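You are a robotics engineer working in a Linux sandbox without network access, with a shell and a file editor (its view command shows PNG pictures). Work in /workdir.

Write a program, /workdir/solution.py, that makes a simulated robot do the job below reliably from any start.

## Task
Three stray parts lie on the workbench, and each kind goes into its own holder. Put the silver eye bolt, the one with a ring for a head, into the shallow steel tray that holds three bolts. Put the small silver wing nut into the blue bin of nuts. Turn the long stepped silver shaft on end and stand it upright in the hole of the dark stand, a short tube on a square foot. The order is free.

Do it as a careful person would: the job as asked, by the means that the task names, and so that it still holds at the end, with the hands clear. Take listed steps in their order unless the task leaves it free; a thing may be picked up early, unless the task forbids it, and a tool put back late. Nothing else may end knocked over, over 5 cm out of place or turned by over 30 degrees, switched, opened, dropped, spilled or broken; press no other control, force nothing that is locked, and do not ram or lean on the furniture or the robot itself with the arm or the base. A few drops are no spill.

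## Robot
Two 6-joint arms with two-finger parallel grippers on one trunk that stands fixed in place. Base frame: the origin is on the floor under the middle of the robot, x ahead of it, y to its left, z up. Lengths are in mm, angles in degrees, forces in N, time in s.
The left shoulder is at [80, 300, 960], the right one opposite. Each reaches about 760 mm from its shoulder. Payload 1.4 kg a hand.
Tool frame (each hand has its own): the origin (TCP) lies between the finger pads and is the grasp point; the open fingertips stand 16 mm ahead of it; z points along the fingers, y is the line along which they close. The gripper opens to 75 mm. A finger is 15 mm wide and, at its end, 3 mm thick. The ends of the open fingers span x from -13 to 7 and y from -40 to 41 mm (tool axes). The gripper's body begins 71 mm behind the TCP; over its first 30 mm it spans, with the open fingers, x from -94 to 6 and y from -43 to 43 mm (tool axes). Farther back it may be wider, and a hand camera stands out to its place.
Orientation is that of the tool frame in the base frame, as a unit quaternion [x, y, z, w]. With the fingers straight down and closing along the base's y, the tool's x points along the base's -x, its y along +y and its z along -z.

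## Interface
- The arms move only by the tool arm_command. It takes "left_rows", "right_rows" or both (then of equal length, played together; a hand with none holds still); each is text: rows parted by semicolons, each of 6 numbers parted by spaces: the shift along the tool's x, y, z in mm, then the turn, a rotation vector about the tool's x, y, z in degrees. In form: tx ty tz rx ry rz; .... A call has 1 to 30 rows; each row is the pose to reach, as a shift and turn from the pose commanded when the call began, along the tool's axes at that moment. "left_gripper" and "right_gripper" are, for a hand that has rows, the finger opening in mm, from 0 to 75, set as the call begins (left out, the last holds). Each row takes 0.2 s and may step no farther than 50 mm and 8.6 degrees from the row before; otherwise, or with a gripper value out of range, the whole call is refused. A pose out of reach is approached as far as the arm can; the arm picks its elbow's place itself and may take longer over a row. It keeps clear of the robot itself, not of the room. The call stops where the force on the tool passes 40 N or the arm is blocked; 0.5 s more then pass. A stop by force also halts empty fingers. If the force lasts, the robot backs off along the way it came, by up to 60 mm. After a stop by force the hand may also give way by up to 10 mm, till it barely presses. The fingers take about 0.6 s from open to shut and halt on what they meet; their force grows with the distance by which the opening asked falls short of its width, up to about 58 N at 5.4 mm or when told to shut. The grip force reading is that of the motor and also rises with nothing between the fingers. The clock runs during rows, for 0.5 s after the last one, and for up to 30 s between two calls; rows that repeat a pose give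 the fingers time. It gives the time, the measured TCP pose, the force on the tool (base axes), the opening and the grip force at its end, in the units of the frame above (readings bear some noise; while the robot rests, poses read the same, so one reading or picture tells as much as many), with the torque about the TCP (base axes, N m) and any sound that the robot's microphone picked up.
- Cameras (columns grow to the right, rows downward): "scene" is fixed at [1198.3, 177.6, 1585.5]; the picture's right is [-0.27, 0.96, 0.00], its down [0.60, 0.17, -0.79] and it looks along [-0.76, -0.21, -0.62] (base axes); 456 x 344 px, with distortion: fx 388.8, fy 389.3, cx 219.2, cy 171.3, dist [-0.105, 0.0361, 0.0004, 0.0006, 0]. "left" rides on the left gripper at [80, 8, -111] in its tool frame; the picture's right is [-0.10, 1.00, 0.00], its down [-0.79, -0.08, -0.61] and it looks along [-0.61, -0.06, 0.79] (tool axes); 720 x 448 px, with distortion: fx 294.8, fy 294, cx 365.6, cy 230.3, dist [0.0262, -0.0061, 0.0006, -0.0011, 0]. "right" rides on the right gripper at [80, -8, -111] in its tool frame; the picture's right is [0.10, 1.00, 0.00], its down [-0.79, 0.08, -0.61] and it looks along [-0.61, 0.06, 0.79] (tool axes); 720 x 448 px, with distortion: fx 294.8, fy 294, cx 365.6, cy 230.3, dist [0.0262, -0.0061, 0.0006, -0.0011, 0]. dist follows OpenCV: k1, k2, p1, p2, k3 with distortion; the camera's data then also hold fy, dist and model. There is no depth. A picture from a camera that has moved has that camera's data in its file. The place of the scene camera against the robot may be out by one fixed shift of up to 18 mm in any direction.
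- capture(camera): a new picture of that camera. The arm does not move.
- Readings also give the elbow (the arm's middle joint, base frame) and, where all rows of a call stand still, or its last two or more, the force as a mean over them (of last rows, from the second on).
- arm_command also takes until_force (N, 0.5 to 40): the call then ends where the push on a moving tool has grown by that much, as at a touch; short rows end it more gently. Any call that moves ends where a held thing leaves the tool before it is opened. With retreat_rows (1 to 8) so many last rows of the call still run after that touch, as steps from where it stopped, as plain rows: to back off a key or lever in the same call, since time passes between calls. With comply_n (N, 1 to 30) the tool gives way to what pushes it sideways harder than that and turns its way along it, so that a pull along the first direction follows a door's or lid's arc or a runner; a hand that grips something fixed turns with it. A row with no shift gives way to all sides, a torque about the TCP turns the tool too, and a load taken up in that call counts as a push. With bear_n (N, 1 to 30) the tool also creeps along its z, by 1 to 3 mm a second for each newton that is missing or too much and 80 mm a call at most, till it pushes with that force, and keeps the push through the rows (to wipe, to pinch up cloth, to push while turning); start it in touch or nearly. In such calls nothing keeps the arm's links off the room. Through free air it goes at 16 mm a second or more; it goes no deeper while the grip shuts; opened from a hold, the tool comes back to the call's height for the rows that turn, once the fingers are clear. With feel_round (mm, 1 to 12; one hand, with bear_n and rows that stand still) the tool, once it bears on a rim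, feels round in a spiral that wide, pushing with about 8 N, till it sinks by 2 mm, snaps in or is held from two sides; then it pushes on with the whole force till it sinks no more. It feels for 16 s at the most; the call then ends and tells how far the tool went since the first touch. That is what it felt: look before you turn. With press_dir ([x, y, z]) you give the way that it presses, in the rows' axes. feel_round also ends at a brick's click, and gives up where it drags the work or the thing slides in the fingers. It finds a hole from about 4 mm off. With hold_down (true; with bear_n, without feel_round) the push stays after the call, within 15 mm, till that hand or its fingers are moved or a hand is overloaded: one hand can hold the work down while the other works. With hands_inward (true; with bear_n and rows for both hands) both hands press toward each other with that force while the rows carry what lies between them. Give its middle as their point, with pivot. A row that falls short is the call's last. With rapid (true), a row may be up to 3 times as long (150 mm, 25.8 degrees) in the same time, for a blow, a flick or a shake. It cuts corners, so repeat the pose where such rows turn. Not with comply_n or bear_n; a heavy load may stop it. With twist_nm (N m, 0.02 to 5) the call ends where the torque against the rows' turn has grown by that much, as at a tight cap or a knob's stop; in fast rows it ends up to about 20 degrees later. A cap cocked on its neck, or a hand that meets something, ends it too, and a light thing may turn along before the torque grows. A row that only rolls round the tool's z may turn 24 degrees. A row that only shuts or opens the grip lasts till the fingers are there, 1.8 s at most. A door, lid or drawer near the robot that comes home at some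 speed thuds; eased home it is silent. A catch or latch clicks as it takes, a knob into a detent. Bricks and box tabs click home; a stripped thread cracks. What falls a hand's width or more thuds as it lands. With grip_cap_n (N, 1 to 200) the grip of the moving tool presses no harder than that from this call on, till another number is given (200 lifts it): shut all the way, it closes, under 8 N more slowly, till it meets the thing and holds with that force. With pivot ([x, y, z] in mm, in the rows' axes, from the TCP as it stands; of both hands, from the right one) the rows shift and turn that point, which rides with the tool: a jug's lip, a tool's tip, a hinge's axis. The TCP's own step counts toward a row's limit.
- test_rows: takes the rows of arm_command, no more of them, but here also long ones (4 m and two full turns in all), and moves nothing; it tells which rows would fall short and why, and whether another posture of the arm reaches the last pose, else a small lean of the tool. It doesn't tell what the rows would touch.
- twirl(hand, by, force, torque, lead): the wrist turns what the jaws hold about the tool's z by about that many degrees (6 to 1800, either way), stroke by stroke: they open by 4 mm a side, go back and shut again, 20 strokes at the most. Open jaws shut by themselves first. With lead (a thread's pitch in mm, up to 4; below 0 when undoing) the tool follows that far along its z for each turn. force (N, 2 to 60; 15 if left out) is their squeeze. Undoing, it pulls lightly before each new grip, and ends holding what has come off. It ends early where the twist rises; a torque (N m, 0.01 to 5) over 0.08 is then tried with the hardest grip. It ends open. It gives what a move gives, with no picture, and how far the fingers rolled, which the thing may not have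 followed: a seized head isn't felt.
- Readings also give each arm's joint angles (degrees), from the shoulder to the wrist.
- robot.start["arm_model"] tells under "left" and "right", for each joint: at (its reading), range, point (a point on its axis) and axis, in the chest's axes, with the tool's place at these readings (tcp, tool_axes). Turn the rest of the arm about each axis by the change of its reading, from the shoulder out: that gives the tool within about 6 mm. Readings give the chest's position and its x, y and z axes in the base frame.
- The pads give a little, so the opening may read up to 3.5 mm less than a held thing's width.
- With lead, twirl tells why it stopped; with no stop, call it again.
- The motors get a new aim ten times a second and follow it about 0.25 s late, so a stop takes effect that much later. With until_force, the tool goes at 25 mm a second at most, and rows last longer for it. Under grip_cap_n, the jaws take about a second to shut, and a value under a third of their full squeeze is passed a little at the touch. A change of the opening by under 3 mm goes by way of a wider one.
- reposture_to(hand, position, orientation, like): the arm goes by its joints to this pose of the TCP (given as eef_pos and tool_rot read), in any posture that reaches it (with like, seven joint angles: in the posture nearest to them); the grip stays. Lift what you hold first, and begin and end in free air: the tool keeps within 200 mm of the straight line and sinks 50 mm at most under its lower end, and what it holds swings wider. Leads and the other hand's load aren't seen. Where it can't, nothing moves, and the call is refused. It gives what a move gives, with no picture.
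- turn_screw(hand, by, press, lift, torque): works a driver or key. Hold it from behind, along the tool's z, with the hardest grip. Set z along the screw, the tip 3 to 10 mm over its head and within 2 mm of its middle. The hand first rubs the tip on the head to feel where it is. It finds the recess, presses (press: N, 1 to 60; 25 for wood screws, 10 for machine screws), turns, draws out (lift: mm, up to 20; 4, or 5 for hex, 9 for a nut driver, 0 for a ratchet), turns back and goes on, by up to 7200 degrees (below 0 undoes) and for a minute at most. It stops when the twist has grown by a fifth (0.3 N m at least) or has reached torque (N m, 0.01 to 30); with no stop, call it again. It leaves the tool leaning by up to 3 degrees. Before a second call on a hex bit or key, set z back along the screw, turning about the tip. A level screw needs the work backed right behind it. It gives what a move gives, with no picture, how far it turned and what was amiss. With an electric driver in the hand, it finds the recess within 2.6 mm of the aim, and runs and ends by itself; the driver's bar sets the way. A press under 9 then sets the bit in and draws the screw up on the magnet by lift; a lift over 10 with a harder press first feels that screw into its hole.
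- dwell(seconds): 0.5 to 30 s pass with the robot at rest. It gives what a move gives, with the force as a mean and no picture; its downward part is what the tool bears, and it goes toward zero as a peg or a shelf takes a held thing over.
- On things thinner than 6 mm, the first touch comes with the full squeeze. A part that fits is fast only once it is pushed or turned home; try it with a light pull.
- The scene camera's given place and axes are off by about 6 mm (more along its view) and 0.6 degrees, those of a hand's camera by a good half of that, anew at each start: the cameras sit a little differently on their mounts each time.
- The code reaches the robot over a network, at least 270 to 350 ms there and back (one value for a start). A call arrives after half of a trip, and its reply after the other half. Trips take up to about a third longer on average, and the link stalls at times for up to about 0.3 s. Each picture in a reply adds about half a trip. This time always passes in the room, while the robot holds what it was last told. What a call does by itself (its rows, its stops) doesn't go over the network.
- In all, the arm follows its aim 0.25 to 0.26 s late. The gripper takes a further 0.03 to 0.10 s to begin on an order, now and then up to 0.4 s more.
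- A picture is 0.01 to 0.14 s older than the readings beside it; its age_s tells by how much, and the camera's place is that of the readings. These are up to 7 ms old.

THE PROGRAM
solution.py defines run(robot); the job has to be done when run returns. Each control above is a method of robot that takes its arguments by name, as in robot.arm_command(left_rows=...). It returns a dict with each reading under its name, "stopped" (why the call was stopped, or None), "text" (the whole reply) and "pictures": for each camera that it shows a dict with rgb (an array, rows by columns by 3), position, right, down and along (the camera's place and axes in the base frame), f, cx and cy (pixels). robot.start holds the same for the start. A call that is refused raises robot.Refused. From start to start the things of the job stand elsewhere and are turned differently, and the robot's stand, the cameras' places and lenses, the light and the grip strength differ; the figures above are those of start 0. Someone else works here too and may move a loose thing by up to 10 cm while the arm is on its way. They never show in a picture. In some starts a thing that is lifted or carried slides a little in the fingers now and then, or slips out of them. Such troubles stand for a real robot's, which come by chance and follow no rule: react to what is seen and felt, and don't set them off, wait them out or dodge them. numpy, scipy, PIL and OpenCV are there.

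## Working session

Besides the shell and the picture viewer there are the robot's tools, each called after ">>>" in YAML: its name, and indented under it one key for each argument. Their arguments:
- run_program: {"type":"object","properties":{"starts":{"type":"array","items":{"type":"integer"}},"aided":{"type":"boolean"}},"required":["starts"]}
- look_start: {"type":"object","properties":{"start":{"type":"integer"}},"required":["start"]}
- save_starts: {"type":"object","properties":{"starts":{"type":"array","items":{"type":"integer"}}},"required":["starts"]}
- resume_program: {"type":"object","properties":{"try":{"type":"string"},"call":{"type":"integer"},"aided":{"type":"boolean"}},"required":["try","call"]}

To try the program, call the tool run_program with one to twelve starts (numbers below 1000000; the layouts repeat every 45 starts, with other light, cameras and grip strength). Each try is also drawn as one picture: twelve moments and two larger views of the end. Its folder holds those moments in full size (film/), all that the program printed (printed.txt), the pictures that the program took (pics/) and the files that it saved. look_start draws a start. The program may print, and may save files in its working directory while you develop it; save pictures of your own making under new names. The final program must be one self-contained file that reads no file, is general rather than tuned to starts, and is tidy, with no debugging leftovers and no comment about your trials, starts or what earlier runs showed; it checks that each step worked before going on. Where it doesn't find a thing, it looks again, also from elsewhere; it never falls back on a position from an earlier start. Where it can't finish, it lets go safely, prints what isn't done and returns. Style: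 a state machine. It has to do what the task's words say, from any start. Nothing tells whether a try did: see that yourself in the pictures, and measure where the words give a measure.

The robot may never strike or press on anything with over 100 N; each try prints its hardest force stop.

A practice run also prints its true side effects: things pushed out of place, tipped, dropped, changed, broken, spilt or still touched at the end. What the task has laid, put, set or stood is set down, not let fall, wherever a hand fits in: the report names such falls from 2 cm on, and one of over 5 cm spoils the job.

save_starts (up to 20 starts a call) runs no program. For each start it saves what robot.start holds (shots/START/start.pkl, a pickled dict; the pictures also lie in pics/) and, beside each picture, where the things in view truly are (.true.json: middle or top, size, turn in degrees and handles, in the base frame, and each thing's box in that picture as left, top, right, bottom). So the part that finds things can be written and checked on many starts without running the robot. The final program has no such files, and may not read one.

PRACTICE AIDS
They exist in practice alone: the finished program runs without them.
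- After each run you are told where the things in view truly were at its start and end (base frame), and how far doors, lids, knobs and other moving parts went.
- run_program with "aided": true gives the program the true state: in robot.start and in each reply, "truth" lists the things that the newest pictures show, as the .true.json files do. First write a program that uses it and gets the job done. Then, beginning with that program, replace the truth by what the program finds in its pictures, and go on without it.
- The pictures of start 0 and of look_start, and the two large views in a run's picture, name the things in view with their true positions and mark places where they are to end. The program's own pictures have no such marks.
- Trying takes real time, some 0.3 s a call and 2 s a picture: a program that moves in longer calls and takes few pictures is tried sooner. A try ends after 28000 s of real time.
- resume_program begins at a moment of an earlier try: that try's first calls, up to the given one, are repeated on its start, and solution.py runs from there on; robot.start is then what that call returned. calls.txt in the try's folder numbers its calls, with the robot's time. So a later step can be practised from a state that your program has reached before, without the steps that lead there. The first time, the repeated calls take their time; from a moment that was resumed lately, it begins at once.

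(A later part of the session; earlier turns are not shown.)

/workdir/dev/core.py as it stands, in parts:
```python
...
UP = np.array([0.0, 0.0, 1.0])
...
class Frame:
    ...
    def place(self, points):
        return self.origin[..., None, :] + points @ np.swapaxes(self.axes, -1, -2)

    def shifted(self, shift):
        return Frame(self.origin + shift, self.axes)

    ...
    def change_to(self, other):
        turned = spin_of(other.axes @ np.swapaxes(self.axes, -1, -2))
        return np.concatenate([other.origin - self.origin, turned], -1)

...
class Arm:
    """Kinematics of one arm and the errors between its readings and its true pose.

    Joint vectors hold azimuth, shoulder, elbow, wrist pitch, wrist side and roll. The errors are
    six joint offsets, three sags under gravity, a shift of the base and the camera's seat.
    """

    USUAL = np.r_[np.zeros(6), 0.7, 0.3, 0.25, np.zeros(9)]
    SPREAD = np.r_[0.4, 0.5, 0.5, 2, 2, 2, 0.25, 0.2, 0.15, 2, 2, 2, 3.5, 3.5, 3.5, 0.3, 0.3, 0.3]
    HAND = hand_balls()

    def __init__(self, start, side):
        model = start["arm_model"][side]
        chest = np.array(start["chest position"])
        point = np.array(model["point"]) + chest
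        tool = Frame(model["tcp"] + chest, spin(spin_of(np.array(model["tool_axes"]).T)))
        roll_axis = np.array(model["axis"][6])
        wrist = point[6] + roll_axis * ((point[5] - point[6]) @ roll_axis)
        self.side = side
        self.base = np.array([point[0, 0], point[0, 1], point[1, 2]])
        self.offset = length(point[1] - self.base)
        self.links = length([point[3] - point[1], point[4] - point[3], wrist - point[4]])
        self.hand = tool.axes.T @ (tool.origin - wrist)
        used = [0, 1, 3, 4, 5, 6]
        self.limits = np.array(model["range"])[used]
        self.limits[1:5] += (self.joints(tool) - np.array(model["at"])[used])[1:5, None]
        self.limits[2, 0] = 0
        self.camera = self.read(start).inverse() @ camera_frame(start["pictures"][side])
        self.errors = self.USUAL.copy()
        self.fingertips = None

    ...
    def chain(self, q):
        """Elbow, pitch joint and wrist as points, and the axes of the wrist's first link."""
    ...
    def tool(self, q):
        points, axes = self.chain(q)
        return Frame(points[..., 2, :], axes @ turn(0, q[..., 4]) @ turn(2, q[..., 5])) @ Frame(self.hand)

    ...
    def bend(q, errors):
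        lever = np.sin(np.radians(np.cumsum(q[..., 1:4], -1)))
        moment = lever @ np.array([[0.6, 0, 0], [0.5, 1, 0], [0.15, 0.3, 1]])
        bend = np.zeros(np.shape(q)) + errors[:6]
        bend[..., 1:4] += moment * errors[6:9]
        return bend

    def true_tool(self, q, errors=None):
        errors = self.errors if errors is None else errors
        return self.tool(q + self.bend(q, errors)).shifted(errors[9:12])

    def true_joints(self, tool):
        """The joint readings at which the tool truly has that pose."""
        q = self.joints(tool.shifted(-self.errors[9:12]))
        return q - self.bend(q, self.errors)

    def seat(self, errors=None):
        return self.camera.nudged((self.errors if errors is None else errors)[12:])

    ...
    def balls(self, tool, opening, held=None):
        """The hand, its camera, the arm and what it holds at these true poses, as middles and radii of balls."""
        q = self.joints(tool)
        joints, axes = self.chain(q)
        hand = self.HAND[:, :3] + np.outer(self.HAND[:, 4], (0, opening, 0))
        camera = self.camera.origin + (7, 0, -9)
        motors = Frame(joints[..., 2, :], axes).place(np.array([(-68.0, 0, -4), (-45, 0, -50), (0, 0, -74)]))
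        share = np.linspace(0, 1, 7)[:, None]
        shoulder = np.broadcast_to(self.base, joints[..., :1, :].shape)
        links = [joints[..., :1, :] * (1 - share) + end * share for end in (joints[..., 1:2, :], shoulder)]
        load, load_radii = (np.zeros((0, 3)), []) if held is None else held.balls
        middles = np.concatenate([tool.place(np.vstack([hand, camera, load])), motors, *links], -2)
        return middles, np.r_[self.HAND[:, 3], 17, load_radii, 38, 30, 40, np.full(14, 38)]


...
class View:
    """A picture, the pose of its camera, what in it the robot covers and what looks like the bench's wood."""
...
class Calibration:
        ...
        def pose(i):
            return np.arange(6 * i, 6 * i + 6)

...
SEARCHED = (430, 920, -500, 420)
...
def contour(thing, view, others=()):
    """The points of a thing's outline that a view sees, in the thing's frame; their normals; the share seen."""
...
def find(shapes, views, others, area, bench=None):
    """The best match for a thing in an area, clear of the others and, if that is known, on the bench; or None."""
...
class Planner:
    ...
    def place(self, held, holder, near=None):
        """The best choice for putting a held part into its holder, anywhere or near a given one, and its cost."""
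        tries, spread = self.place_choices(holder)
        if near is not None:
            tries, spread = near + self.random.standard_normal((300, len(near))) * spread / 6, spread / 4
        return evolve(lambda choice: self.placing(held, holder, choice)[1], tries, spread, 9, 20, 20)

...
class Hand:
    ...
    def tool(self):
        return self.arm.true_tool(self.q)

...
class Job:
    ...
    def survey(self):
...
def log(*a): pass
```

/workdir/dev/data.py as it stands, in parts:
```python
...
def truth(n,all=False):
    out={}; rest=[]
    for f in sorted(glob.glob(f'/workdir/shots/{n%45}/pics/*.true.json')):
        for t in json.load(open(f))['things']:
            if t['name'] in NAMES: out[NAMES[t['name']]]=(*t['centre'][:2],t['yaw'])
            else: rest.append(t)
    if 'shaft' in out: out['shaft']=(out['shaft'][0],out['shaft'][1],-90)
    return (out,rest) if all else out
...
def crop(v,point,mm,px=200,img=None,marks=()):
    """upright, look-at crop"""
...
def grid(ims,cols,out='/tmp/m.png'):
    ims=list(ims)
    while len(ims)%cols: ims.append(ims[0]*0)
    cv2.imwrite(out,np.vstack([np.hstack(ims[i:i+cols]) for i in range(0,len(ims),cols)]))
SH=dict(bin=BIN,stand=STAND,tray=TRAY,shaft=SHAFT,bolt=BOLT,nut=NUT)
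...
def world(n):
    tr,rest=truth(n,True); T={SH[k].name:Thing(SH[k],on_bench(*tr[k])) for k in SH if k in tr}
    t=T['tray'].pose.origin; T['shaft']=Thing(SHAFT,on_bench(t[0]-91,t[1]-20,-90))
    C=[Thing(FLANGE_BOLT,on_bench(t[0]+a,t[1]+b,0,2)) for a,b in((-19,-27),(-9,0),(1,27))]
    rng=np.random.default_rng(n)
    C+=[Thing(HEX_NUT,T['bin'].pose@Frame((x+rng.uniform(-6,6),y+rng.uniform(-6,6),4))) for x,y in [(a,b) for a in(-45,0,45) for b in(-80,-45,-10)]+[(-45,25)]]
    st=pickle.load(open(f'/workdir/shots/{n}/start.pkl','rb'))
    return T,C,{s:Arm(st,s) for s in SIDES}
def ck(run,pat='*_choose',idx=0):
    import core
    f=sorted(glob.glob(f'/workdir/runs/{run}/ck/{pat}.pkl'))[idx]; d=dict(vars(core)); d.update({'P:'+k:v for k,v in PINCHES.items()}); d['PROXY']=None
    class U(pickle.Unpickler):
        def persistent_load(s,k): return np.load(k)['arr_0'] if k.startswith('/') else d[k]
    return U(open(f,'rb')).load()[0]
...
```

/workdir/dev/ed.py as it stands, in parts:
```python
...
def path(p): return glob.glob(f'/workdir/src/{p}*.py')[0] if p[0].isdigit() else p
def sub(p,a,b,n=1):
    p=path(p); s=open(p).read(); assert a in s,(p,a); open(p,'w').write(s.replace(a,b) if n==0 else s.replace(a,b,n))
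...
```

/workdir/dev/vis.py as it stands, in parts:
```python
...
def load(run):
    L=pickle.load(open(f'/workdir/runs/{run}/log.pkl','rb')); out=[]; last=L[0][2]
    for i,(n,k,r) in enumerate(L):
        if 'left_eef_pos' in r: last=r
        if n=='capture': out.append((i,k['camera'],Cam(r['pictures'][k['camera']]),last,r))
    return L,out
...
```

```bash
cd /workdir && cat dev/ed.py dev/core.py dev/py build.py && cp -r src /tmp/src_015 && dev/py - <<'E'
from ed import *
sub('20','''    six joint offsets, three sags under gravity, a shift of the base and the camera's seat.
''','''    six joint offsets, three sags under gravity, the tool's shift in the start pose and the camera's seat.
''')
sub('20',"SPREAD = np.r_[0.4, 0.5, 0.5, 2, 2, 2, 0.25, 0.2, 0.15, 2, 2, 2, 3.5,","SPREAD = np.r_[0.5, 0.6, 0.6, 3, 2, 2.5, 0.25, 0.2, 0.15, 2.5, 2.5, 2, 3.5,")
sub('20',"""        self.errors = self.USUAL.copy()
""","""        self.home = self.joints(self.read(start))
        self.errors = self.USUAL.copy()
""")
sub('20',"""    def true_tool(self, q, errors=None):
        errors = self.errors if errors is None else errors
        return self.tool(q + self.bend(q, errors)).shifted(errors[9:12])
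""","""    def base_shift(self, errors):
        read, bent = self.tool(np.array([self.home, self.home + self.bend(self.home, errors)])).origin
        return errors[9:12] + read - bent

    def true_tool(self, q, errors=None):
        errors = self.errors if errors is None else errors
        return self.tool(q + self.bend(q, errors)).shifted(self.base_shift(errors))
""")
sub('20',"q = self.joints(tool.shifted(-self.errors[9:12]))","q = self.joints(tool.shifted(-self.base_shift(self.errors)))")
sub('20',"""        q = self.joints(tool)
        joints, axes = self.chain(q)
""","""        shift = self.base_shift(self.errors)
        joints, axes = self.chain(self.joints(tool.shifted(-shift)))
        joints = joints + shift
""")
E
cat > dev/cal.py <<'E'
from data import *
for run in sys.argv[1:]:
    run,upto=(run.split(':')+[None])[:2]; n=int(run.split('start')[1]); t0=time.time()
    cal,views=survey(run,int(upto) if upto else 31); t=truth(n); T={}
    for k in ('bin','stand','tray'):
        T[k]=find([SH[k]],views[1:],list(T.values()),SEARCHED)
    print(run,int(time.time()-t0),'s tied',sum(v.tied for v in views),*[T[k].pose.origin[:2]-t[k][:2] for k in T],[round(T[k].match,2) for k in T],'scene',cal.scene_given.change_to(cal.scene.camera))
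    for arm in cal.arms:
        r=np.array([(arm.true_tool(v.q)@arm.seat()).change_to(v.camera) for v in cal.views if v.arm is arm])
        print('   ',arm.side[0],len(r),arm.errors[:12],arm.base_shift(arm.errors),'rms',np.sqrt((r**2).mean(0)).round(2).tolist())
E
python build.py; (dev/py dev/cal.py 015_start3 015_start32 015_start17 015_start26 > /tmp/a.txt &  dev/py dev/cal.py 015_start19 015_start11 014_start0 014_start1 > /tmp/b.txt; wait); cat /tmp/a.txt /tmp/b.txt
```

```text
import glob
def path(p): return glob.glob(f'/workdir/src/{p}*.py')[0] if p[0].isdigit() else p
def sub(p,a,b,n=1):
    p=path(p); s=open(p).read(); assert a in s,(p,a); open(p,'w').write(s.replace(a,b) if n==0 else s.replace(a,b,n))
def between(p,a,b,new):
    p=path(p); s=open(p).read(); i=s.index(a); j=s.index(b,i) if b else len(s); open(p,'w').write(s[:i]+new+s[j:])
"""Puts an eye bolt into its tray, a wing nut into its bin and a shaft into its stand.

Every picture is registered on the grain of the bench top. That gives the true place of its
camera and, picture by picture, calibrates the arms. Things are found by fitting their shapes to
the pictures, moves are planned against those shapes, and a state machine (class Job) leads each
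part from the search to the final check. Lengths are in mm and angles in degrees.
"""
import copy
import itertools
from dataclasses import dataclass, replace
from functools import cached_property, lru_cache

import cv2
import numpy as np
from scipy.optimize import least_squares
from scipy.spatial.transform import Rotation

BENCH = 860.0
AREA = (440, 900, -480, 480)
UP = np.array([0.0, 0.0, 1.0])
SIDES = ("left", "right")


# ---------------------------------------------------------------- geometry

def turn(axis, degrees):
    """Rotation matrices about coordinate axis 0, 1 or 2."""
    angle = np.radians(np.asarray(degrees, float))
    matrix = np.zeros(angle.shape + (3, 3))
    i, j = (axis + 1) % 3, (axis + 2) % 3
    matrix[..., axis, axis] = 1
    matrix[..., i, i] = matrix[..., j, j] = np.cos(angle)
    matrix[..., j, i] = np.sin(angle)
    matrix[..., i, j] = -np.sin(angle)
    return matrix


def spin(vector):
    return Rotation.from_rotvec(vector, degrees=True).as_matrix()


def spin_of(matrix):
    return Rotation.from_matrix(matrix).as_rotvec(degrees=True)


def length(vectors):
    return np.linalg.norm(vectors, axis=-1)


def table(*columns):
    """All combinations of the given values, one array for each column."""
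    return [grid.ravel().astype(float) for grid in np.meshgrid(*columns, indexing="ij")]


def blur(image, sigma):
    return cv2.GaussianBlur(image, (0, 0), sigma)


class Frame:
    """One rigid placement, or an array of them."""

    def __init__(self, origin=(0, 0, 0), axes=np.eye(3)):
        origin, axes = np.asarray(origin, float), np.asarray(axes, float)
        shape = np.broadcast_shapes(origin.shape[:-1], axes.shape[:-2])
        self.origin = np.broadcast_to(origin, shape + (3,))
        self.axes = np.broadcast_to(axes, shape + (3, 3))

    def __matmul__(self, other):
        return Frame(self.origin + (self.axes @ other.origin[..., None])[..., 0], self.axes @ other.axes)

    def __getitem__(self, index):
        return Frame(self.origin[index], self.axes[index])

    def inverse(self):
        axes = np.swapaxes(self.axes, -1, -2)
        return Frame(-(axes @ self.origin[..., None])[..., 0], axes)

    def place(self, points):
        return self.origin[..., None, :] + points @ np.swapaxes(self.axes, -1, -2)

    def shifted(self, shift):
        return Frame(self.origin + shift, self.axes)

    def nudged(self, change):
        """Shifted by change[:3] and turned about its own origin by change[3:], in base axes."""
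        return Frame(self.origin + change[..., :3], spin(change[..., 3:]) @ self.axes)

    def change_to(self, other):
        turned = spin_of(other.axes @ np.swapaxes(self.axes, -1, -2))
        return np.concatenate([other.origin - self.origin, turned], -1)

    @property
    def yaw(self):
        return np.degrees(np.arctan2(self.axes[..., 1, 0], self.axes[..., 0, 0]))


def on_bench(x, y, yaw, height=0.0):
    return Frame(np.stack(np.broadcast_arrays(x, y, BENCH + height), -1), turn(2, yaw))


def evolve(cost, tries, spread, rounds, keep=12, brood=25):
    """Minimises cost by varying the best of the tries less and less; gives the best and its cost."""
    random = np.random.default_rng(len(tries))
    costs = cost(tries)
    for shrink in 0.65 ** np.arange(rounds):
        best = np.argsort(costs)[:keep]
        young = np.repeat(tries[best], brood, 0)
        young = young + random.standard_normal(young.shape) * spread * shrink * random.uniform(0.2, 1.2, (len(young), 1))
        tries, costs = np.vstack([tries[best], young]), np.r_[costs[best], cost(young)]
    return tries[costs.argmin()], costs.min()


# ---------------------------------------------------------------- arm model

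OPEN = 75.0
FINGER_DEPTHS = (1.5, 7, 14, 23, 34, 46, 60, 72)


def hand_balls():
    """The hand as balls in the tool's frame: x, y, z, radius, and the share of the opening in y."""
    balls = []
    for depth in FINGER_DEPTHS:
        radius = 1.5 + depth / 8
        back = np.interp(depth, (0, 66, 76), (-8, -62, -94)) + radius
        for x in np.linspace(5.5 - radius, back, 2 + int((-radius - back) / max(9, 2 * radius))):
            balls += [(x, side * radius, 16 - depth, radius, side / 2) for side in (1, -1)]
    balls += [(1, side * (depth / 4 - 2), 16 - depth, 5, side / 2) for depth in range(36, 77, 8) for side in (1, -1)]
    balls += [(x, y, -86, 16, 0) for x in (-83, -57, -31, -5) for y in (-31, 0, 31)]
    balls += [(-44, 0, z, 31, 0) for z in (-118, -145, -175)]
    balls += [(x, 0, -121, 7, 0) for x in range(0, 75, 12)]
    return np.array(balls)


class Arm:
    """Kinematics of one arm and the errors between its readings and its true pose.

    Joint vectors hold azimuth, shoulder, elbow, wrist pitch, wrist side and roll. The errors are
    six joint offsets, three sags under gravity, a shift of the base and the camera's seat.
    """

    USUAL = np.r_[np.zeros(6), 0.7, 0.3, 0.25, np.zeros(9)]
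    SPREAD = np.r_[0.4, 0.5, 0.5, 2, 2, 2, 0.25, 0.2, 0.15, 2, 2, 2, 3.5, 3.5, 3.5, 0.3, 0.3, 0.3]
    HAND = hand_balls()

    def __init__(self, start, side):
        model = start["arm_model"][side]
        chest = np.array(start["chest position"])
        point = np.array(model["point"]) + chest
        tool = Frame(model["tcp"] + chest, spin(spin_of(np.array(model["tool_axes"]).T)))
        roll_axis = np.array(model["axis"][6])
        wrist = point[6] + roll_axis * ((point[5] - point[6]) @ roll_axis)
        self.side = side
        self.base = np.array([point[0, 0], point[0, 1], point[1, 2]])
        self.offset = length(point[1] - self.base)
        self.links = length([point[3] - point[1], point[4] - point[3], wrist - point[4]])
        self.hand = tool.axes.T @ (tool.origin - wrist)
        used = [0, 1, 3, 4, 5, 6]
        self.limits = np.array(model["range"])[used]
        self.limits[1:5] += (self.joints(tool) - np.array(model["at"])[used])[1:5, None]
        self.limits[2, 0] = 0
        self.camera = self.read(start).inverse() @ camera_frame(start["pictures"][side])
        self.errors = self.USUAL.copy()
        self.fingertips = None

    def read(self, reply):
        return Frame(reply[self.side + "_eef_pos"], Rotation.from_quat(reply[self.side + "_tool_rot"]).as_matrix())

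    def chain(self, q):
        """Elbow, pitch joint and wrist as points, and the axes of the wrist's first link."""
        lean = np.cumsum(q[..., 1:4], -1)
        out = self.offset + np.cumsum(np.sin(np.radians(lean)) * self.links, -1)
        up = np.cumsum(np.cos(np.radians(lean)) * self.links, -1)
        azimuth = np.radians(q[..., :1])
        points = self.base + np.stack([out * np.cos(azimuth), out * np.sin(azimuth), up], -1)
        return points, turn(2, q[..., 0]) @ turn(1, lean[..., 2])

    def tool(self, q):
        points, axes = self.chain(q)
        return Frame(points[..., 2, :], axes @ turn(0, q[..., 4]) @ turn(2, q[..., 5])) @ Frame(self.hand)

    def joints(self, tool):
        """Inverse of tool(); out of reach, the elbow comes out negative."""
        wrist = tool.origin - tool.axes @ self.hand - self.base
        azimuth = np.arctan2(wrist[..., 1], wrist[..., 0])
        local = turn(2, -np.degrees(azimuth)) @ tool.axes
        lean = np.arctan2(local[..., 0, 2], local[..., 2, 2]) % (2 * np.pi)
        side = -np.arcsin(np.clip(local[..., 1, 2], -1, 1))
        roll = np.arctan2(local[..., 1, 0], local[..., 1, 1])
        upper, fore, last = self.links
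        out = length(wrist[..., :2]) - self.offset - last * np.sin(lean)
        up = wrist[..., 2] - last * np.cos(lean)
        cosine = (out ** 2 + up ** 2 - upper ** 2 - fore ** 2) / (2 * upper * fore)
        elbow = np.arccos(np.clip(cosine, -1, 1)) - np.sqrt(2 * np.maximum(cosine - 1, 0))
        shoulder = np.arctan2(out, up) - np.arctan2(fore * np.sin(elbow), upper + fore * np.cos(elbow))
        return np.degrees(np.stack([azimuth, shoulder, elbow, lean - shoulder - elbow, side, roll], -1))

    @staticmethod
    def bend(q, errors):
        lever = np.sin(np.radians(np.cumsum(q[..., 1:4], -1)))
        moment = lever @ np.array([[0.6, 0, 0], [0.5, 1, 0], [0.15, 0.3, 1]])
        bend = np.zeros(np.shape(q)) + errors[:6]
        bend[..., 1:4] += moment * errors[6:9]
        return bend

    def true_tool(self, q, errors=None):
        errors = self.errors if errors is None else errors
        return self.tool(q + self.bend(q, errors)).shifted(errors[9:12])

    def true_joints(self, tool):
        """The joint readings at which the tool truly has that pose."""
        q = self.joints(tool.shifted(-self.errors[9:12]))
        return q - self.bend(q, self.errors)

    def seat(self, errors=None):
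        return self.camera.nudged((self.errors if errors is None else errors)[12:])

    def slack(self, q):
        """Degrees to the nearest joint limit; the elbow counts a third, as it gives little reach."""
        room = np.minimum(q - self.limits[:, 0], self.limits[:, 1] - q)
        room[..., 2] /= 3
        return room.min(-1)

    def balls(self, tool, opening, held=None):
        """The hand, its camera, the arm and what it holds at these true poses, as middles and radii of balls."""
        q = self.joints(tool)
        joints, axes = self.chain(q)
        hand = self.HAND[:, :3] + np.outer(self.HAND[:, 4], (0, opening, 0))
        camera = self.camera.origin + (7, 0, -9)
        motors = Frame(joints[..., 2, :], axes).place(np.array([(-68.0, 0, -4), (-45, 0, -50), (0, 0, -74)]))
        share = np.linspace(0, 1, 7)[:, None]
        shoulder = np.broadcast_to(self.base, joints[..., :1, :].shape)
        links = [joints[..., :1, :] * (1 - share) + end * share for end in (joints[..., 1:2, :], shoulder)]
        load, load_radii = (np.zeros((0, 3)), []) if held is None else held.balls
        middles = np.concatenate([tool.place(np.vstack([hand, camera, load])), motors, *links], -2)
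        return middles, np.r_[self.HAND[:, 3], 17, load_radii, 38, 30, 40, np.full(14, 38)]


# ---------------------------------------------------------------- shapes

def block(low, high):
    """A box between two corners, as a solid: its frame, half sizes and corner radius."""
    return Frame(np.add(low, high) / 2), np.subtract(high, low) / 2, 0.0


def drum(start, end, radius):
    """A cylinder whose axis lies in the plane y = 0, as a solid."""
    along = np.subtract(end, start)
    frame = Frame(np.add(start, end) / 2, turn(1, np.degrees(np.arctan2(along[0], along[2]))))
    return frame, np.array([radius, radius, length(along) / 2]), radius


def wire(corners, radius=0.0, step=6.0):
    """Outline points along a line through the corners: place, direction and radius of each."""
    corners = np.asarray(corners, float)
    run = np.r_[0, np.cumsum(length(np.diff(corners, axis=0)))]
    stops = np.linspace(0, run[-1], max(2, round(run[-1] / step)) + 1)
    points = np.stack([np.interp(stops, run, column) for column in corners.T], -1)
    along = np.diff(points, axis=0)
    rows = np.c_[points[:-1] + along / 2, along / length(along)[:, None], np.full(len(along), radius)]
    return np.vstack([rows, rows * (1, 1, 1, -1, -1, -1, 1)]) if radius else rows


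def oval(middle, first, second):
    angle = np.linspace(0, 2 * np.pi, 49)[:, None]
    return middle + np.cos(angle) * first + np.sin(angle) * second


def level_ring(x, z, radius):
    return oval((x, 0, z), (radius, 0, 0), (0, radius, 0))


def rectangle(x, y, z):
    return [(x, y, z), (-x, y, z), (-x, -y, z), (x, -y, z), (x, y, z)]


def open_box(x, y, height, wall, front):
    return [block((-x, -y, 0), (x, y, wall)), block((-x, -y, 0), (x, wall - y, front)),
            block((-x, y - wall, 0), (x, y, height)), block((-x, -y, 0), (wall - x, y, height)),
            block((x - wall, -y, 0), (x, y, height))]


@dataclass(eq=False)
class Shape:
    """A thing in its own frame, whose origin lies on the bench when the thing rests there.

    Each of the levels pairs a height above the bench with the cross-section that shows there.
    """
    name: str
    solids: list
    outline: np.ndarray
    colour: str
    period: int
    levels: tuple
    centre: tuple = (0, 0, 0)
    weight: float = 0.0
    least_match: float = 0.2

    @cached_property
    def reach(self):
        return length(self.outline[:, :3]).max() + self.outline[:, 6].max()

    @property
    def floor(self):
        """Half length, half width and height of a box's floor."""
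        return self.solids[0][1] * (1, 1, 2)

    @cached_property
    def balls(self):
        rows = np.unique(self.outline[:, [0, 1, 2, 6]], axis=0)
        return rows[np.linspace(0, len(rows) - 1, min(len(rows), 36)).astype(int)]

    def distance(self, points):
        """Signed distance of points, given in the shape's frame, from its solids."""
        nearest = np.inf
        for frame, half, radius in self.solids:
            beyond = abs((points - frame.origin) @ frame.axes) - half
            a, b, c = beyond[..., 0] + radius, beyond[..., 1] + radius, beyond[..., 2]
            flat = np.hypot(np.maximum(a, 0), np.maximum(b, 0)) + np.minimum(np.maximum(a, b), 0) - radius
            gap = np.hypot(np.maximum(flat, 0), np.maximum(c, 0)) + np.minimum(np.maximum(flat, c), 0)
            nearest = np.minimum(nearest, gap)
        return nearest

    def hides(self, points, eye):
        """Whether the solids stand between each point and the eye, all in the shape's frame."""
        hidden = np.zeros(points.shape[:-1], bool)
        for frame, half, radius in self.solids:
            inner = half - np.minimum(half / 2, 1) - (0.2 * radius, 0.2 * radius, 0)
            start, ray = (points - frame.origin) @ frame.axes, (eye - points) @ frame.axes + 1e-9
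            enter, leave = (-np.sign(ray) * inner - start) / ray, (np.sign(ray) * inner - start) / ray
            hidden |= np.maximum(enter.max(-1), 0) < np.minimum(leave.min(-1), 1)
        return hidden

    def toppled(self, frame):
        """The same thing at rest in another way."""
        outline = np.c_[frame.place(self.outline[:, :3]), self.outline[:, 3:6] @ frame.axes.T, self.outline[:, 6]]
        solids = [(frame @ own, half, radius) for own, half, radius in self.solids]
        return Shape(self.name, solids, outline, self.colour, 360, self.levels, frame.place(np.array([self.centre]))[0])
< truncated lines 344-1756 >
...hand, self.move.name
        thing = hand.held.at(hand.tool)
        thing.pose = on_bench(*thing.centre[:2], thing.pose.yaw) @ Frame(np.multiply(thing.shape.centre, (-1, -1, 0)))
        self.spot, hand.weight = thing.centre, 0.0
        hand.relax()
        self.release(self.move.pinch.opening)
        self.back_off(hand)
        self.world.things[name] = thing
        views = [self.world.look(hand)]
        views.append(self.peek(thing.balls[0][::4], 170 + thing.shape.reach, 60, views))
        self.world.things[name] = fit(thing, views, self.world.others(name))
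        log("lies", self.world.things[name])
        if self.world.things[name].match < thing.shape.least_match:
            self.relocate(name, self.spot, views)
        return self.plan

    # ------------------------------------------------------------ states: into the tray or the bin

    def way_to_box(self):
        hand, box = self.hand, self.world.things[self.holder]
        planner = self.planner(hand)
        self.place, cost = planner.place(hand.held, box, self.place)
        if cost > SOUND:
            self.place, cost = min((self.place, cost), planner.place(hand.held, box), key=lambda place: place[1])
        log("place", self.place, cost)
        tool = planner.placing(hand.held, box, self.place[None])[0][0]
        top = box.balls[0][:, 2].max() + 35
        return planner.way_out(tool, self.move.pinch.loose, hand.held, max(top - lowest_tip(tool, 0), 45)), cost

    def carry(self):
        """Brings the part over its box and makes sure of both."""
        hand = self.hand
        way, cost = self.way_to_box()
        if cost > HOPELESS:
            return self.put_back
        self.travel(hand, way[-1])
        view = self.world.look(hand)
        if not self.holds():
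            return self.recover
        if self.world.confirm(self.holder, view) is False:
            self.park(hand)
            self.place = None
            found = self.relocate(self.holder, self.world.things[self.holder].centre, [view])
            return self.again(self.carry) if found else self.put_back
        return self.lay

    def lay(self):
        hand, box = self.hand, self.world.things[self.holder]
        way = self.way_to_box()[0]
        hand.move(way[-1])
        high = self.descend(hand, way)
        part = hand.held.at(hand.tool)
        drop = part.centre[2] - part.shape.centre[2] - BENCH - box.shape.floor[2]
        log("drop", drop)
        if drop > 46 or (high > 9 and drop > 18 + 12 * self.faults):
            hand.move(way[1:])
            self.world.inside[self.holder].append(Thing(HEX_NUT, box.pose.inverse() @ Frame(part.centre - drop * UP)))
            self.place = None
            return self.again(self.carry)
        self.spot, self.after_stop = part.centre, self.check_box
        self.release(self.move.pinch.loose)
        hand.move(way[1:], 10)
        return self.check_box

    def check_box(self):
        """Looks into the box for the part, from one side after another."""
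        box, views = self.world.things[self.holder], []
        local = box.pose.inverse().place(self.spot[None])[0]
        spot = box.pose.place(np.r_[np.clip(local[:2], 25 - box.shape.floor[:2], box.shape.floor[:2] - 25), 10][None])[0]
        for radius in (15, 25, 40):
            views.append(self.peek(spot + level_ring(0, 0, radius)[::8], 170 + radius, 70, views))
            if self.world.lies_in(self.part, self.holder, views):
                return self.choose
        return self.plan if self.relocate(self.part, spot, views) else self.give_up("it was not seen there")

    # ------------------------------------------------------------ states: into the stand

    def shaft_tool(self, height):
        """The tool's pose with the shaft upright at a height over the bottom of the hole."""
        return upright(self.world.things["stand"], self.place[0], height) @ self.hand.held.pose.inverse()

    def foot(self):
        """Where the held shaft's round end is, from the middle of the hole's bottom."""
        shaft = self.hand.held.at(self.hand.tool)
        return (shaft.pose @ SHAFT_FOOT).origin - self.world.things["stand"].pose.origin - HOLE_BOTTOM * UP

    def reaches_stand(self):
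        self.place, cost = self.planner(self.hand).place(self.hand.held, self.world.things["stand"])
        log("stand", self.place, cost)
        return cost < 2 * SOUND

    def side_views(self, views):
        """These views and a new one of the scene camera, all anchored on the stand."""
        return [anchored(view, self.world.things["stand"]) for view in (*views, self.world.look())]

    def raise_shaft(self):
        """Turns the shaft on end over the stand."""
        hand = self.hand
        if not self.reaches_stand():
            return self.put_back
        self.park(self.partner(hand))
        self.travel(hand, self.shaft_tool(HOLE_DEPTH + 35))
        hand.correct(share=np.ones(6))
        hand.move(self.shaft_tool(HOLE_DEPTH + 20))
        hand.settle(2, 3)
        self.sights = []
        return self.sight if self.holds() else self.recover

    def sight(self):
        """Looks from two sides with the other hand, to see the stand and how the shaft now hangs in the grip."""
        hand, stand = self.hand, self.world.things["stand"]
        self.stations = []
        for _ in range(2):
            self.sights.append(self.peek(stand.pose.origin + np.outer((52, 75, 100, 130), UP), 230, 25, self.sights[-3:]))
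            self.stations.append(self.partner(hand).tool)
        views = self.sights[-2:]
        if not any([self.world.confirm("stand", view) for view in views]):
            return self.again(self.raise_shaft) if self.relocate("stand", stand.centre, views) else self.put_back
        views = self.side_views(views)
        seen = fit_upright(fit_held(hand.held, hand.tool, views[:2], (-16, 0, 16), np.arange(-40, 41, 10)), views)
        log("hanging", seen.match, hand.held.at(hand.tool).pose.change_to(seen.pose))
        if seen.match < HANGING_MATCH:
            return self.again(self.sight)
        hand.held = seen.at(hand.tool.inverse())
        return self.align if self.reaches_stand() else self.put_back

    def align(self):
        """Brings the shaft in line with the hole, till the views from both sides show it there."""
        hand, helper = self.hand, self.partner(self.hand)
        for _ in range(4):
            hand.move(self.shaft_tool(HOLE_DEPTH + 8), 8)
            hand.settle(1.0, 5)
            views = []
            for station in sorted(self.stations, key=lambda station: length(station.origin - helper.tool.origin)):
                self.travel(helper, station)
                views.append(self.world.look(helper, calibrate=False))
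            seen = fit_upright(hand.held.at(hand.tool), self.side_views(views))
            log("over", hand.miss(), seen.match, hand.held.at(hand.tool).pose.change_to(seen.pose))
            if seen.match < HANGING_MATCH:
                return self.again(self.sight)
            hand.held = seen.at(hand.tool.inverse())
            log("foot", self.foot())
            if length(self.foot()[:2]) < 1.2:
                break
        return self.insert

    def insert(self):
        """Lets the shaft sink under a part of its own weight; if it stays on the rim, it is lifted again."""
        hand = self.hand
        self.park(self.partner(hand))
        hand.move(self.shaft_tool(HOLE_DEPTH - 4), 6)
        hand.bear(SHAFT.weight - 1.3)
        log("enter", self.foot())
        if self.foot()[2] > HOLE_DEPTH - 7:
            hand.tremble()
            log("tremble", self.foot())
        hand.weight = SHAFT.weight
        if self.foot()[2] < HOLE_DEPTH - 7:
            hand.move(self.shaft_tool(np.clip(self.place[1], 0, MOST_SLIDE) - 2), 6)
            log("down", self.foot())
            if self.foot()[2] < MOST_SLIDE + 6:
                return self.stand
        hand.move(self.shaft_tool(HOLE_DEPTH + 15), 8)
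        hand.settle(2, 2)
        return self.again(self.align)

    def stand(self):
        """Lets go of the shaft in the hole, after resting it on the bottom where the hand can go that low."""
        hand = self.hand
        if self.place[1] < 5:
            hand.bear(0.0)
            hand.relax()
            log("borne", self.foot())
        self.world.things["shaft"] = Thing(SHAFT, upright(self.world.things["stand"], 0.0, 0.0))
        self.after_stop, hand.held, hand.weight = self.check_stand, None, 0.0
        hand.fingers(OPEN)
        hand.relax()
        hand.move(hand.tool.shifted(hand.tool.axes[:, 2] * (-60, -60, 0) + 10 * UP), 12)
        return self.check_stand

    def check_stand(self):
        """Looks whether the shaft stands upright on the bottom of the hole."""
        guess, views = self.world.things["shaft"], []
        self.park(self.hand)
        for _ in range(3):
            views.append(self.peek(guess.balls[0][::4], 300, 30, views))
            seen = fit_upright(guess, self.side_views(views))
            off = (guess.pose @ SHAFT_FOOT).change_to(seen.pose @ SHAFT_FOOT)
            log("standing", seen.match, off)
            if seen.match > HANGING_MATCH and length(off[:3]) < 7 and length(off[3:]) < 6:
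                return self.choose
        return self.plan if self.relocate("shaft", guess.centre, views) else self.give_up("it was not seen there")

    # ------------------------------------------------------------ states: troubles and the end

    def again(self, state):
        """Another try with the part in hand; after too many it is put back and gripped anew."""
        self.faults += 1
        return state if self.faults <= MOST_FAULTS else self.put_back

    def recover(self):
        """Steadies the arms after a stop or a slip; what is still held is put back."""
        if self.hand is not None and self.hand.held is not None and not self.holds():
            self.spot, self.hand.held, self.hand.weight = self.hand.tool.origin, None, 0.0
        for hand in self.hands:
            hand.resume()
        if self.hand is not None and self.hand.held is not None:
            thing = self.hand.held.at(self.hand.tool)
            if thing.centre[2] - thing.shape.centre[2] < BENCH + 8:
                return self.let_lie
            self.back_off(self.hand, 50)
            return self.put_back
        for hand in self.hands:
            if hand.tool.origin[2] < BENCH + 150:
                hand.fingers(min(hand.width + 15, OPEN))
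                self.back_off(hand)
        return self.after_stop

    def look_for(self):
        """Looks for the thing of the last move on the bench, and then for a part in its box."""
        name = self.move.name
        found = self.relocate(name, self.spot)
        return self.check_box if not found and name == self.part and self.holder in self.world.inside else self.plan

    def abandon(self):
        """Lowers what is still held as far as it goes and lets go of it."""
        for hand in self.hands:
            hand.resume()
            if hand.held is not None:
                if self.stops == MOST_STOPS:
                    hand.move(raised(hand.tool, BENCH - hand.held.at(hand.tool).balls[0][:, 2].min()), 8)
                hand.bear(0.0)
                self.release(OPEN)

    def finish(self):
        self.after_stop = self.finish
        for hand in self.hands:
            self.park(hand)


def run(robot):
    Job(robot).run()


def log(*a): pass
#!/bin/bash
PYTHONPATH=/workdir/dev:$PYTHONPATH OMP_NUM_THREADS=1 OPENBLAS_NUM_THREADS=1 exec python "$@"
import glob,sys,re
text='\n\n'.join(open(f).read().strip('\n')+'\n' for f in sorted(glob.glob('/workdir/src/*.py')))
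open('/workdir/dev/core.py','w').write(text+'\n\ndef log(*a): pass\n')
if 'final' in sys.argv: open('/workdir/solution.py','w').write(re.sub(r'(?m)^ *log\(.*\n','',text))
else: open('/workdir/solution.py','w').write(text+open('/workdir/dev/tail.py').read())
015_start3 56 s tied 8 [-1.8 -2. ] [-0.4 -2.1] [-2.2 -2.4] [0.55, 0.5, 0.42] scene [  0.7 -13.6  -6.7   0.1  -0.    0.1]
    l 5 [-0.4 -0.4 -0.5 -3.9 -0.5 -0.2  0.6  0.2  0.2 -0.5  0.4 -0. ] [-18.1   1.4   2. ] rms [0.51, 0.97, 0.28, 0.03, 0.09, 0.09]
    r 3 [ 0.  -0.7 -0.3 -4.2 -0.4  4.8  0.5  0.2  0.2  0.5  0.2 -0.4] [-17.8  -4.8   0.4] rms [0.33, 0.35, 0.56, 0.04, 0.08, 0.05]
015_start32 23 s tied 7 [ 0.6 -1. ] [ 1.3 -0.9] [ 0.7 -0.1] [0.49, 0.42, 0.43] scene [  6.9  -8.4 -18.    0.5  -0.1   0.1]
    l 3 [-0.5 -0.6 -0.2 -6.5 -1.3  0.4  0.7  0.2  0.1 -0.3  0.1 -0.3] [-27.9  -1.    2.1] rms [0.58, 2.52, 0.13, 0.11, 0.06, 0.12]
    r 4 [ 0.2 -0.4 -0.1  3.3  0.3 -2.6  0.6  0.3  0.2  0.   0.3  0.5] [14.4  2.5 -1.9] rms [0.39, 0.69, 0.23, 0.08, 0.08, 0.14]
015_start17 87 s tied 10 [0.9 1.9] [-0.8  0.4] [-1.7 -0.3] [0.51, 0.45, 0.42] scene [-6.9  3.6 -9.2 -0.4 -0.3  0.9]
    l 4 [-0.4 -0.4 -0.3 -6.4 -0.3  1.   0.6  0.3  0.2 -0.  -1.8 -1.4] [-27.3  -1.1   2.1] rms [0.36, 0.56, 0.37, 0.05, 0.03, 0.09]
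    r 6 [-0.5 -0.4 -0.3  0.7 -1.7  2.8  0.6  0.2  0.2  0.3  1.7 -0.5] [ 2.6 -2.7 -1.4] rms [0.73, 1.1, 0.4, 0.11, 0.07, 0.15]
015_start26 30 s tied 9 [-0.4 -1.5] [ 1.  -2.4] [ 3.2 -2.1] [0.5, 0.49, 0.44] scene [  6.3   1.1 -11.7   0.8   0.3   0.3]
    l 5 [ 0.3 -0.6 -0.1  3.3  1.6  0.6  0.7  0.2  0.2  1.3 -0.7 -0.2] [15.7  1.9 -2.8] rms [0.42, 1.48, 0.34, 0.14, 0.07, 0.21]
    r 4 [ 0.2 -0.6 -0.3  0.5  1.5  0.   0.6  0.3  0.3 -1.6  0.6 -0.8] [ 0.3  3.9 -2.3] rms [0.36, 0.51, 0.37, 0.2, 0.03, 0.13]
015_start19 51 s tied 9 [ 2.2 -0.3] [ 0.7 -0.9] [-0.3 -1. ] [0.45, 0.46, 0.43] scene [-6.6 -4.6 -8.8  0.1  0.5 -0. ]
    l 5 [-0.2 -0.7 -0.2 -0.7 -0.6  3.   0.5  0.3  0.2 -0.  -0.8 -0.8] [-3.2 -3.7 -1.5] rms [0.3, 1.03, 0.2, 0.15, 0.06, 0.14]
    r 4 [ 0.2 -0.6 -0.2 -1.5  1.2  2.6  0.5  0.3  0.2  0.3  1.  -0.5] [-6.1  1.  -0.6] rms [0.39, 0.35, 0.31, 0.09, 0.02, 0.04]
015_start11 28 s tied 9 [1.  0.7] [-0.3  0.1] [-1.4 -0.1] [0.51, 0.45, 0.45] scene [  4.5  -5.3 -11.6   0.7  -0.1  -0.1]
    l 5 [ 0.1 -0.8 -0.3 -0.5  0.4 -2.4  0.7  0.2  0.2  0.3 -0.8 -0.8] [-2.5  1.6 -2.3] rms [0.64, 1.22, 0.27, 0.12, 0.06, 0.19]
    r 4 [ 0.2 -0.6 -0.1  2.4  0.8 -1.9  0.6  0.3  0.3 -0.5  1.1 -0.4] [10.2  3.9 -2.8] rms [0.34, 0.59, 0.11, 0.13, 0.04, 0.11]
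014_start0 26 s tied 9 [ 0.6 -0.1] [ 0.4 -0.7] [ 0.1 -0.8] [0.47, 0.49, 0.42] scene [-10.5   0.  -13.6  -0.5   0.4   0. ]
    l 5 [-0.2 -0.5 -0.1 -2.9  0.3  0.5  0.5  0.3  0.2  0.7 -0.8 -1.7] [-10.4   1.2   0.4] rms [0.39, 1.36, 0.36, 0.12, 0.06, 0.17]
    r 4 [ 0.4 -0.5 -0.2  2.1  0.7 -0.7  0.6  0.3  0.2 -0.2  0.8 -0.7] [ 9.   1.2 -2.6] rms [0.3, 0.78, 0.2, 0.09, 0.04, 0.11]
014_start1 25 s tied 9 [-1.2  0.2] [-1.3 -0.8] [-1.7 -1.4] [0.51, 0.47, 0.43] scene [18.   3.8 -3.9  0.2 -0.1  0.2]
    l 5 [-0.5 -0.8 -0.3  1.5 -2.1  3.1  0.6  0.3  0.2 -0.5 -0.9 -1. ] [ 5.2 -6.6 -4.5] rms [0.34, 1.21, 0.15, 0.13, 0.04, 0.16]
    r 4 [ 0.2 -0.6 -0.2 -1.3 -0.2 -1.2  0.6  0.3  0.2 -0.3  0.7 -1.3] [-5.7  0.  -1.1] rms [0.37, 0.42, 0.29, 0.15, 0.01, 0.07]
```

```bash
cd /workdir && dev/py - <<'E'
from ed import *
sub('20',"USUAL = np.r_[np.zeros(6), 0.7, 0.3, 0.25, np.zeros(9)]","USUAL = np.r_[0, -0.6, -0.25, 0, 0, 0, 0.6, 0.25, 0.2, 0, 0, -0.7, np.zeros(6)]")
sub('20',"SPREAD = np.r_[0.5, 0.6, 0.6, 3,","SPREAD = np.r_[0.5, 0.5, 0.5, 3,")
E
python build.py; W=200 dev/lg 015_start17 | grep -E "confirm bin|capture scene" | head; W=200 dev/lg 015_start26 | grep -E "confirm bin|capture scene|\|bin" | head -20; dev/py - <<'E'
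from data import *
ims=[]
for run,call in (('015_start17',53),('015_start26',None)):
    L=pickle.load(open(f'/workdir/runs/{run}/log.pkl','rb')); 
    j=ck(run,'*_plan',1); sc=[i for i,l in enumerate(L) if l[0]=='capture' and l[1]['camera']=='scene']; print(sc)
    f=sorted(glob.glob(f'/workdir/runs/{run}/ck/*_plan.pkl'))[1]; c=int(os.path.basename(f)[:3])+1
    v=View(L[c][2]['pictures']['scene'],j.world.calibration.scene.camera); b=j.world.things['bin']
    ims.append(crop(v,b.centre+50*UP,420,500,marks=[(b.pose.place(contour(b,v)[0]),(0,0,255))]))
grid(ims,2)
E
```

```text
#21 capture scene
#22 capture scene cpu 54.5
> confirm bin <705.5 -120.3 860 y177 m0.52 v5> <707.1 -100.4 860 y177 m0.49 v1> 20.35
#23 capture scene
#53 capture scene cpu 3.6
> confirm bin <707.9 -124.3 860 y177 m0.51 v3> <700.9 -97.1 860 y172 m0.11 v1> 34.85
#54 capture scene
> confirm bin <682.5 -90.9 860 y158 m0.47 v3> <686.0 -97.0 860 y153 m0.42 v1> 15.18
#76 capture scene
> confirm bin <665.3 -194.7 860 y-116 m0.30 v4> <651.5 -193.2 860 y-114 m0.09 v1> 17.66
#1 l n 5 pos [357.9, 298.9, 990.5] w 74.9 0.0 |bolt 570 60 864 y0 t0 |tray 670 200 874 y0 t0 |nut 566 -5 870 y176 t0 |bin 735 -139 922 y-174 t0 |shaft 579 180 876 y-94 t90 |stand 701 70 884 y-129 t0
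#21 capture scene
#22 capture scene cpu 52.7
> confirm bin <728.8 -139.5 860 y-175 m0.51 v5> <729.9 -136.8 860 y-175 m0.48 v1> 3.17
#49 capture scene cpu 4.5
> confirm bin <728.4 -139.2 860 y-174 m0.51 v5> <729.3 -136.8 860 y-175 m0.48 v1> 3.19
> confirm bin <728.5 -139.2 860 y-174 m0.51 v5> <715.6 -138.3 860 y-166 m0.17 v1> 27.16
#52 capture scene
#55 r n 28 {'g': 75.0} cpu 3.0 pos [651.5, -171.8, 1024.4] w 74.9 0.1 |bin 707 -103 922 y168 t0
#57 capture scene cpu 6.0
> confirm bin <727.7 -139.0 860 y-175 m0.45 v4> <718.4 -129.3 860 y-176 m0.10 v1> 16.12
#58 capture scene
#59 r n 29 {'g': 75.0} cpu 1.5 pos [707.6, -186.7, 1038.3] w 75.1 0.0 |bin 716 -119 922 y176 t0
#61 l n 22 {'g': 75.0} cpu 3.0 pos [658.4, -73.0, 999.2] w 75.0 0.2 |bin 698 -143 922 y-170 t0
#63 l n 23 {'g': 75.0} cpu 20.6 pos [390.1, 328.3, 1085.6] w 75.0 0.0 |bin 697 -144 922 y-169 t0
> confirm bin <710.9 -117.3 860 y176 m0.31 v3> <705.0 -112.2 860 y176 m0.28 v1> 9.06
#80 capture scene
#81 l n 20 {'g': 75.0} pos [628.9, -51.9, 1010.7] w 75.0 0.0 |bin 708 -167 922 y-165 t0
#83 l n 30 {'g': 75.0} cpu 2.7 pos [586.1, -168.2, 1004.9] w 75.0 0.0 |nut 394 -329 1071 y175 t12 |bin 738 -233 922 y-146 t0
#90 r n 5 pos [739.8, -163.5, 952.5] w 11.3 57.0 |nut 747 -158 946 y-113 t37 |bin 739 -232 922 y-146 t0
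[21, 22, 23, 53, 54, 76, 86, 117, 118, 137, 146, 156, 166, 176, 195, 216, 245, 275, 303, 329, 353, 373, 393]
[21, 22, 49, 52, 57, 58, 80, 126, 127, 145, 154, 164, 189, 190, 220, 265, 278, 286, 313]
```

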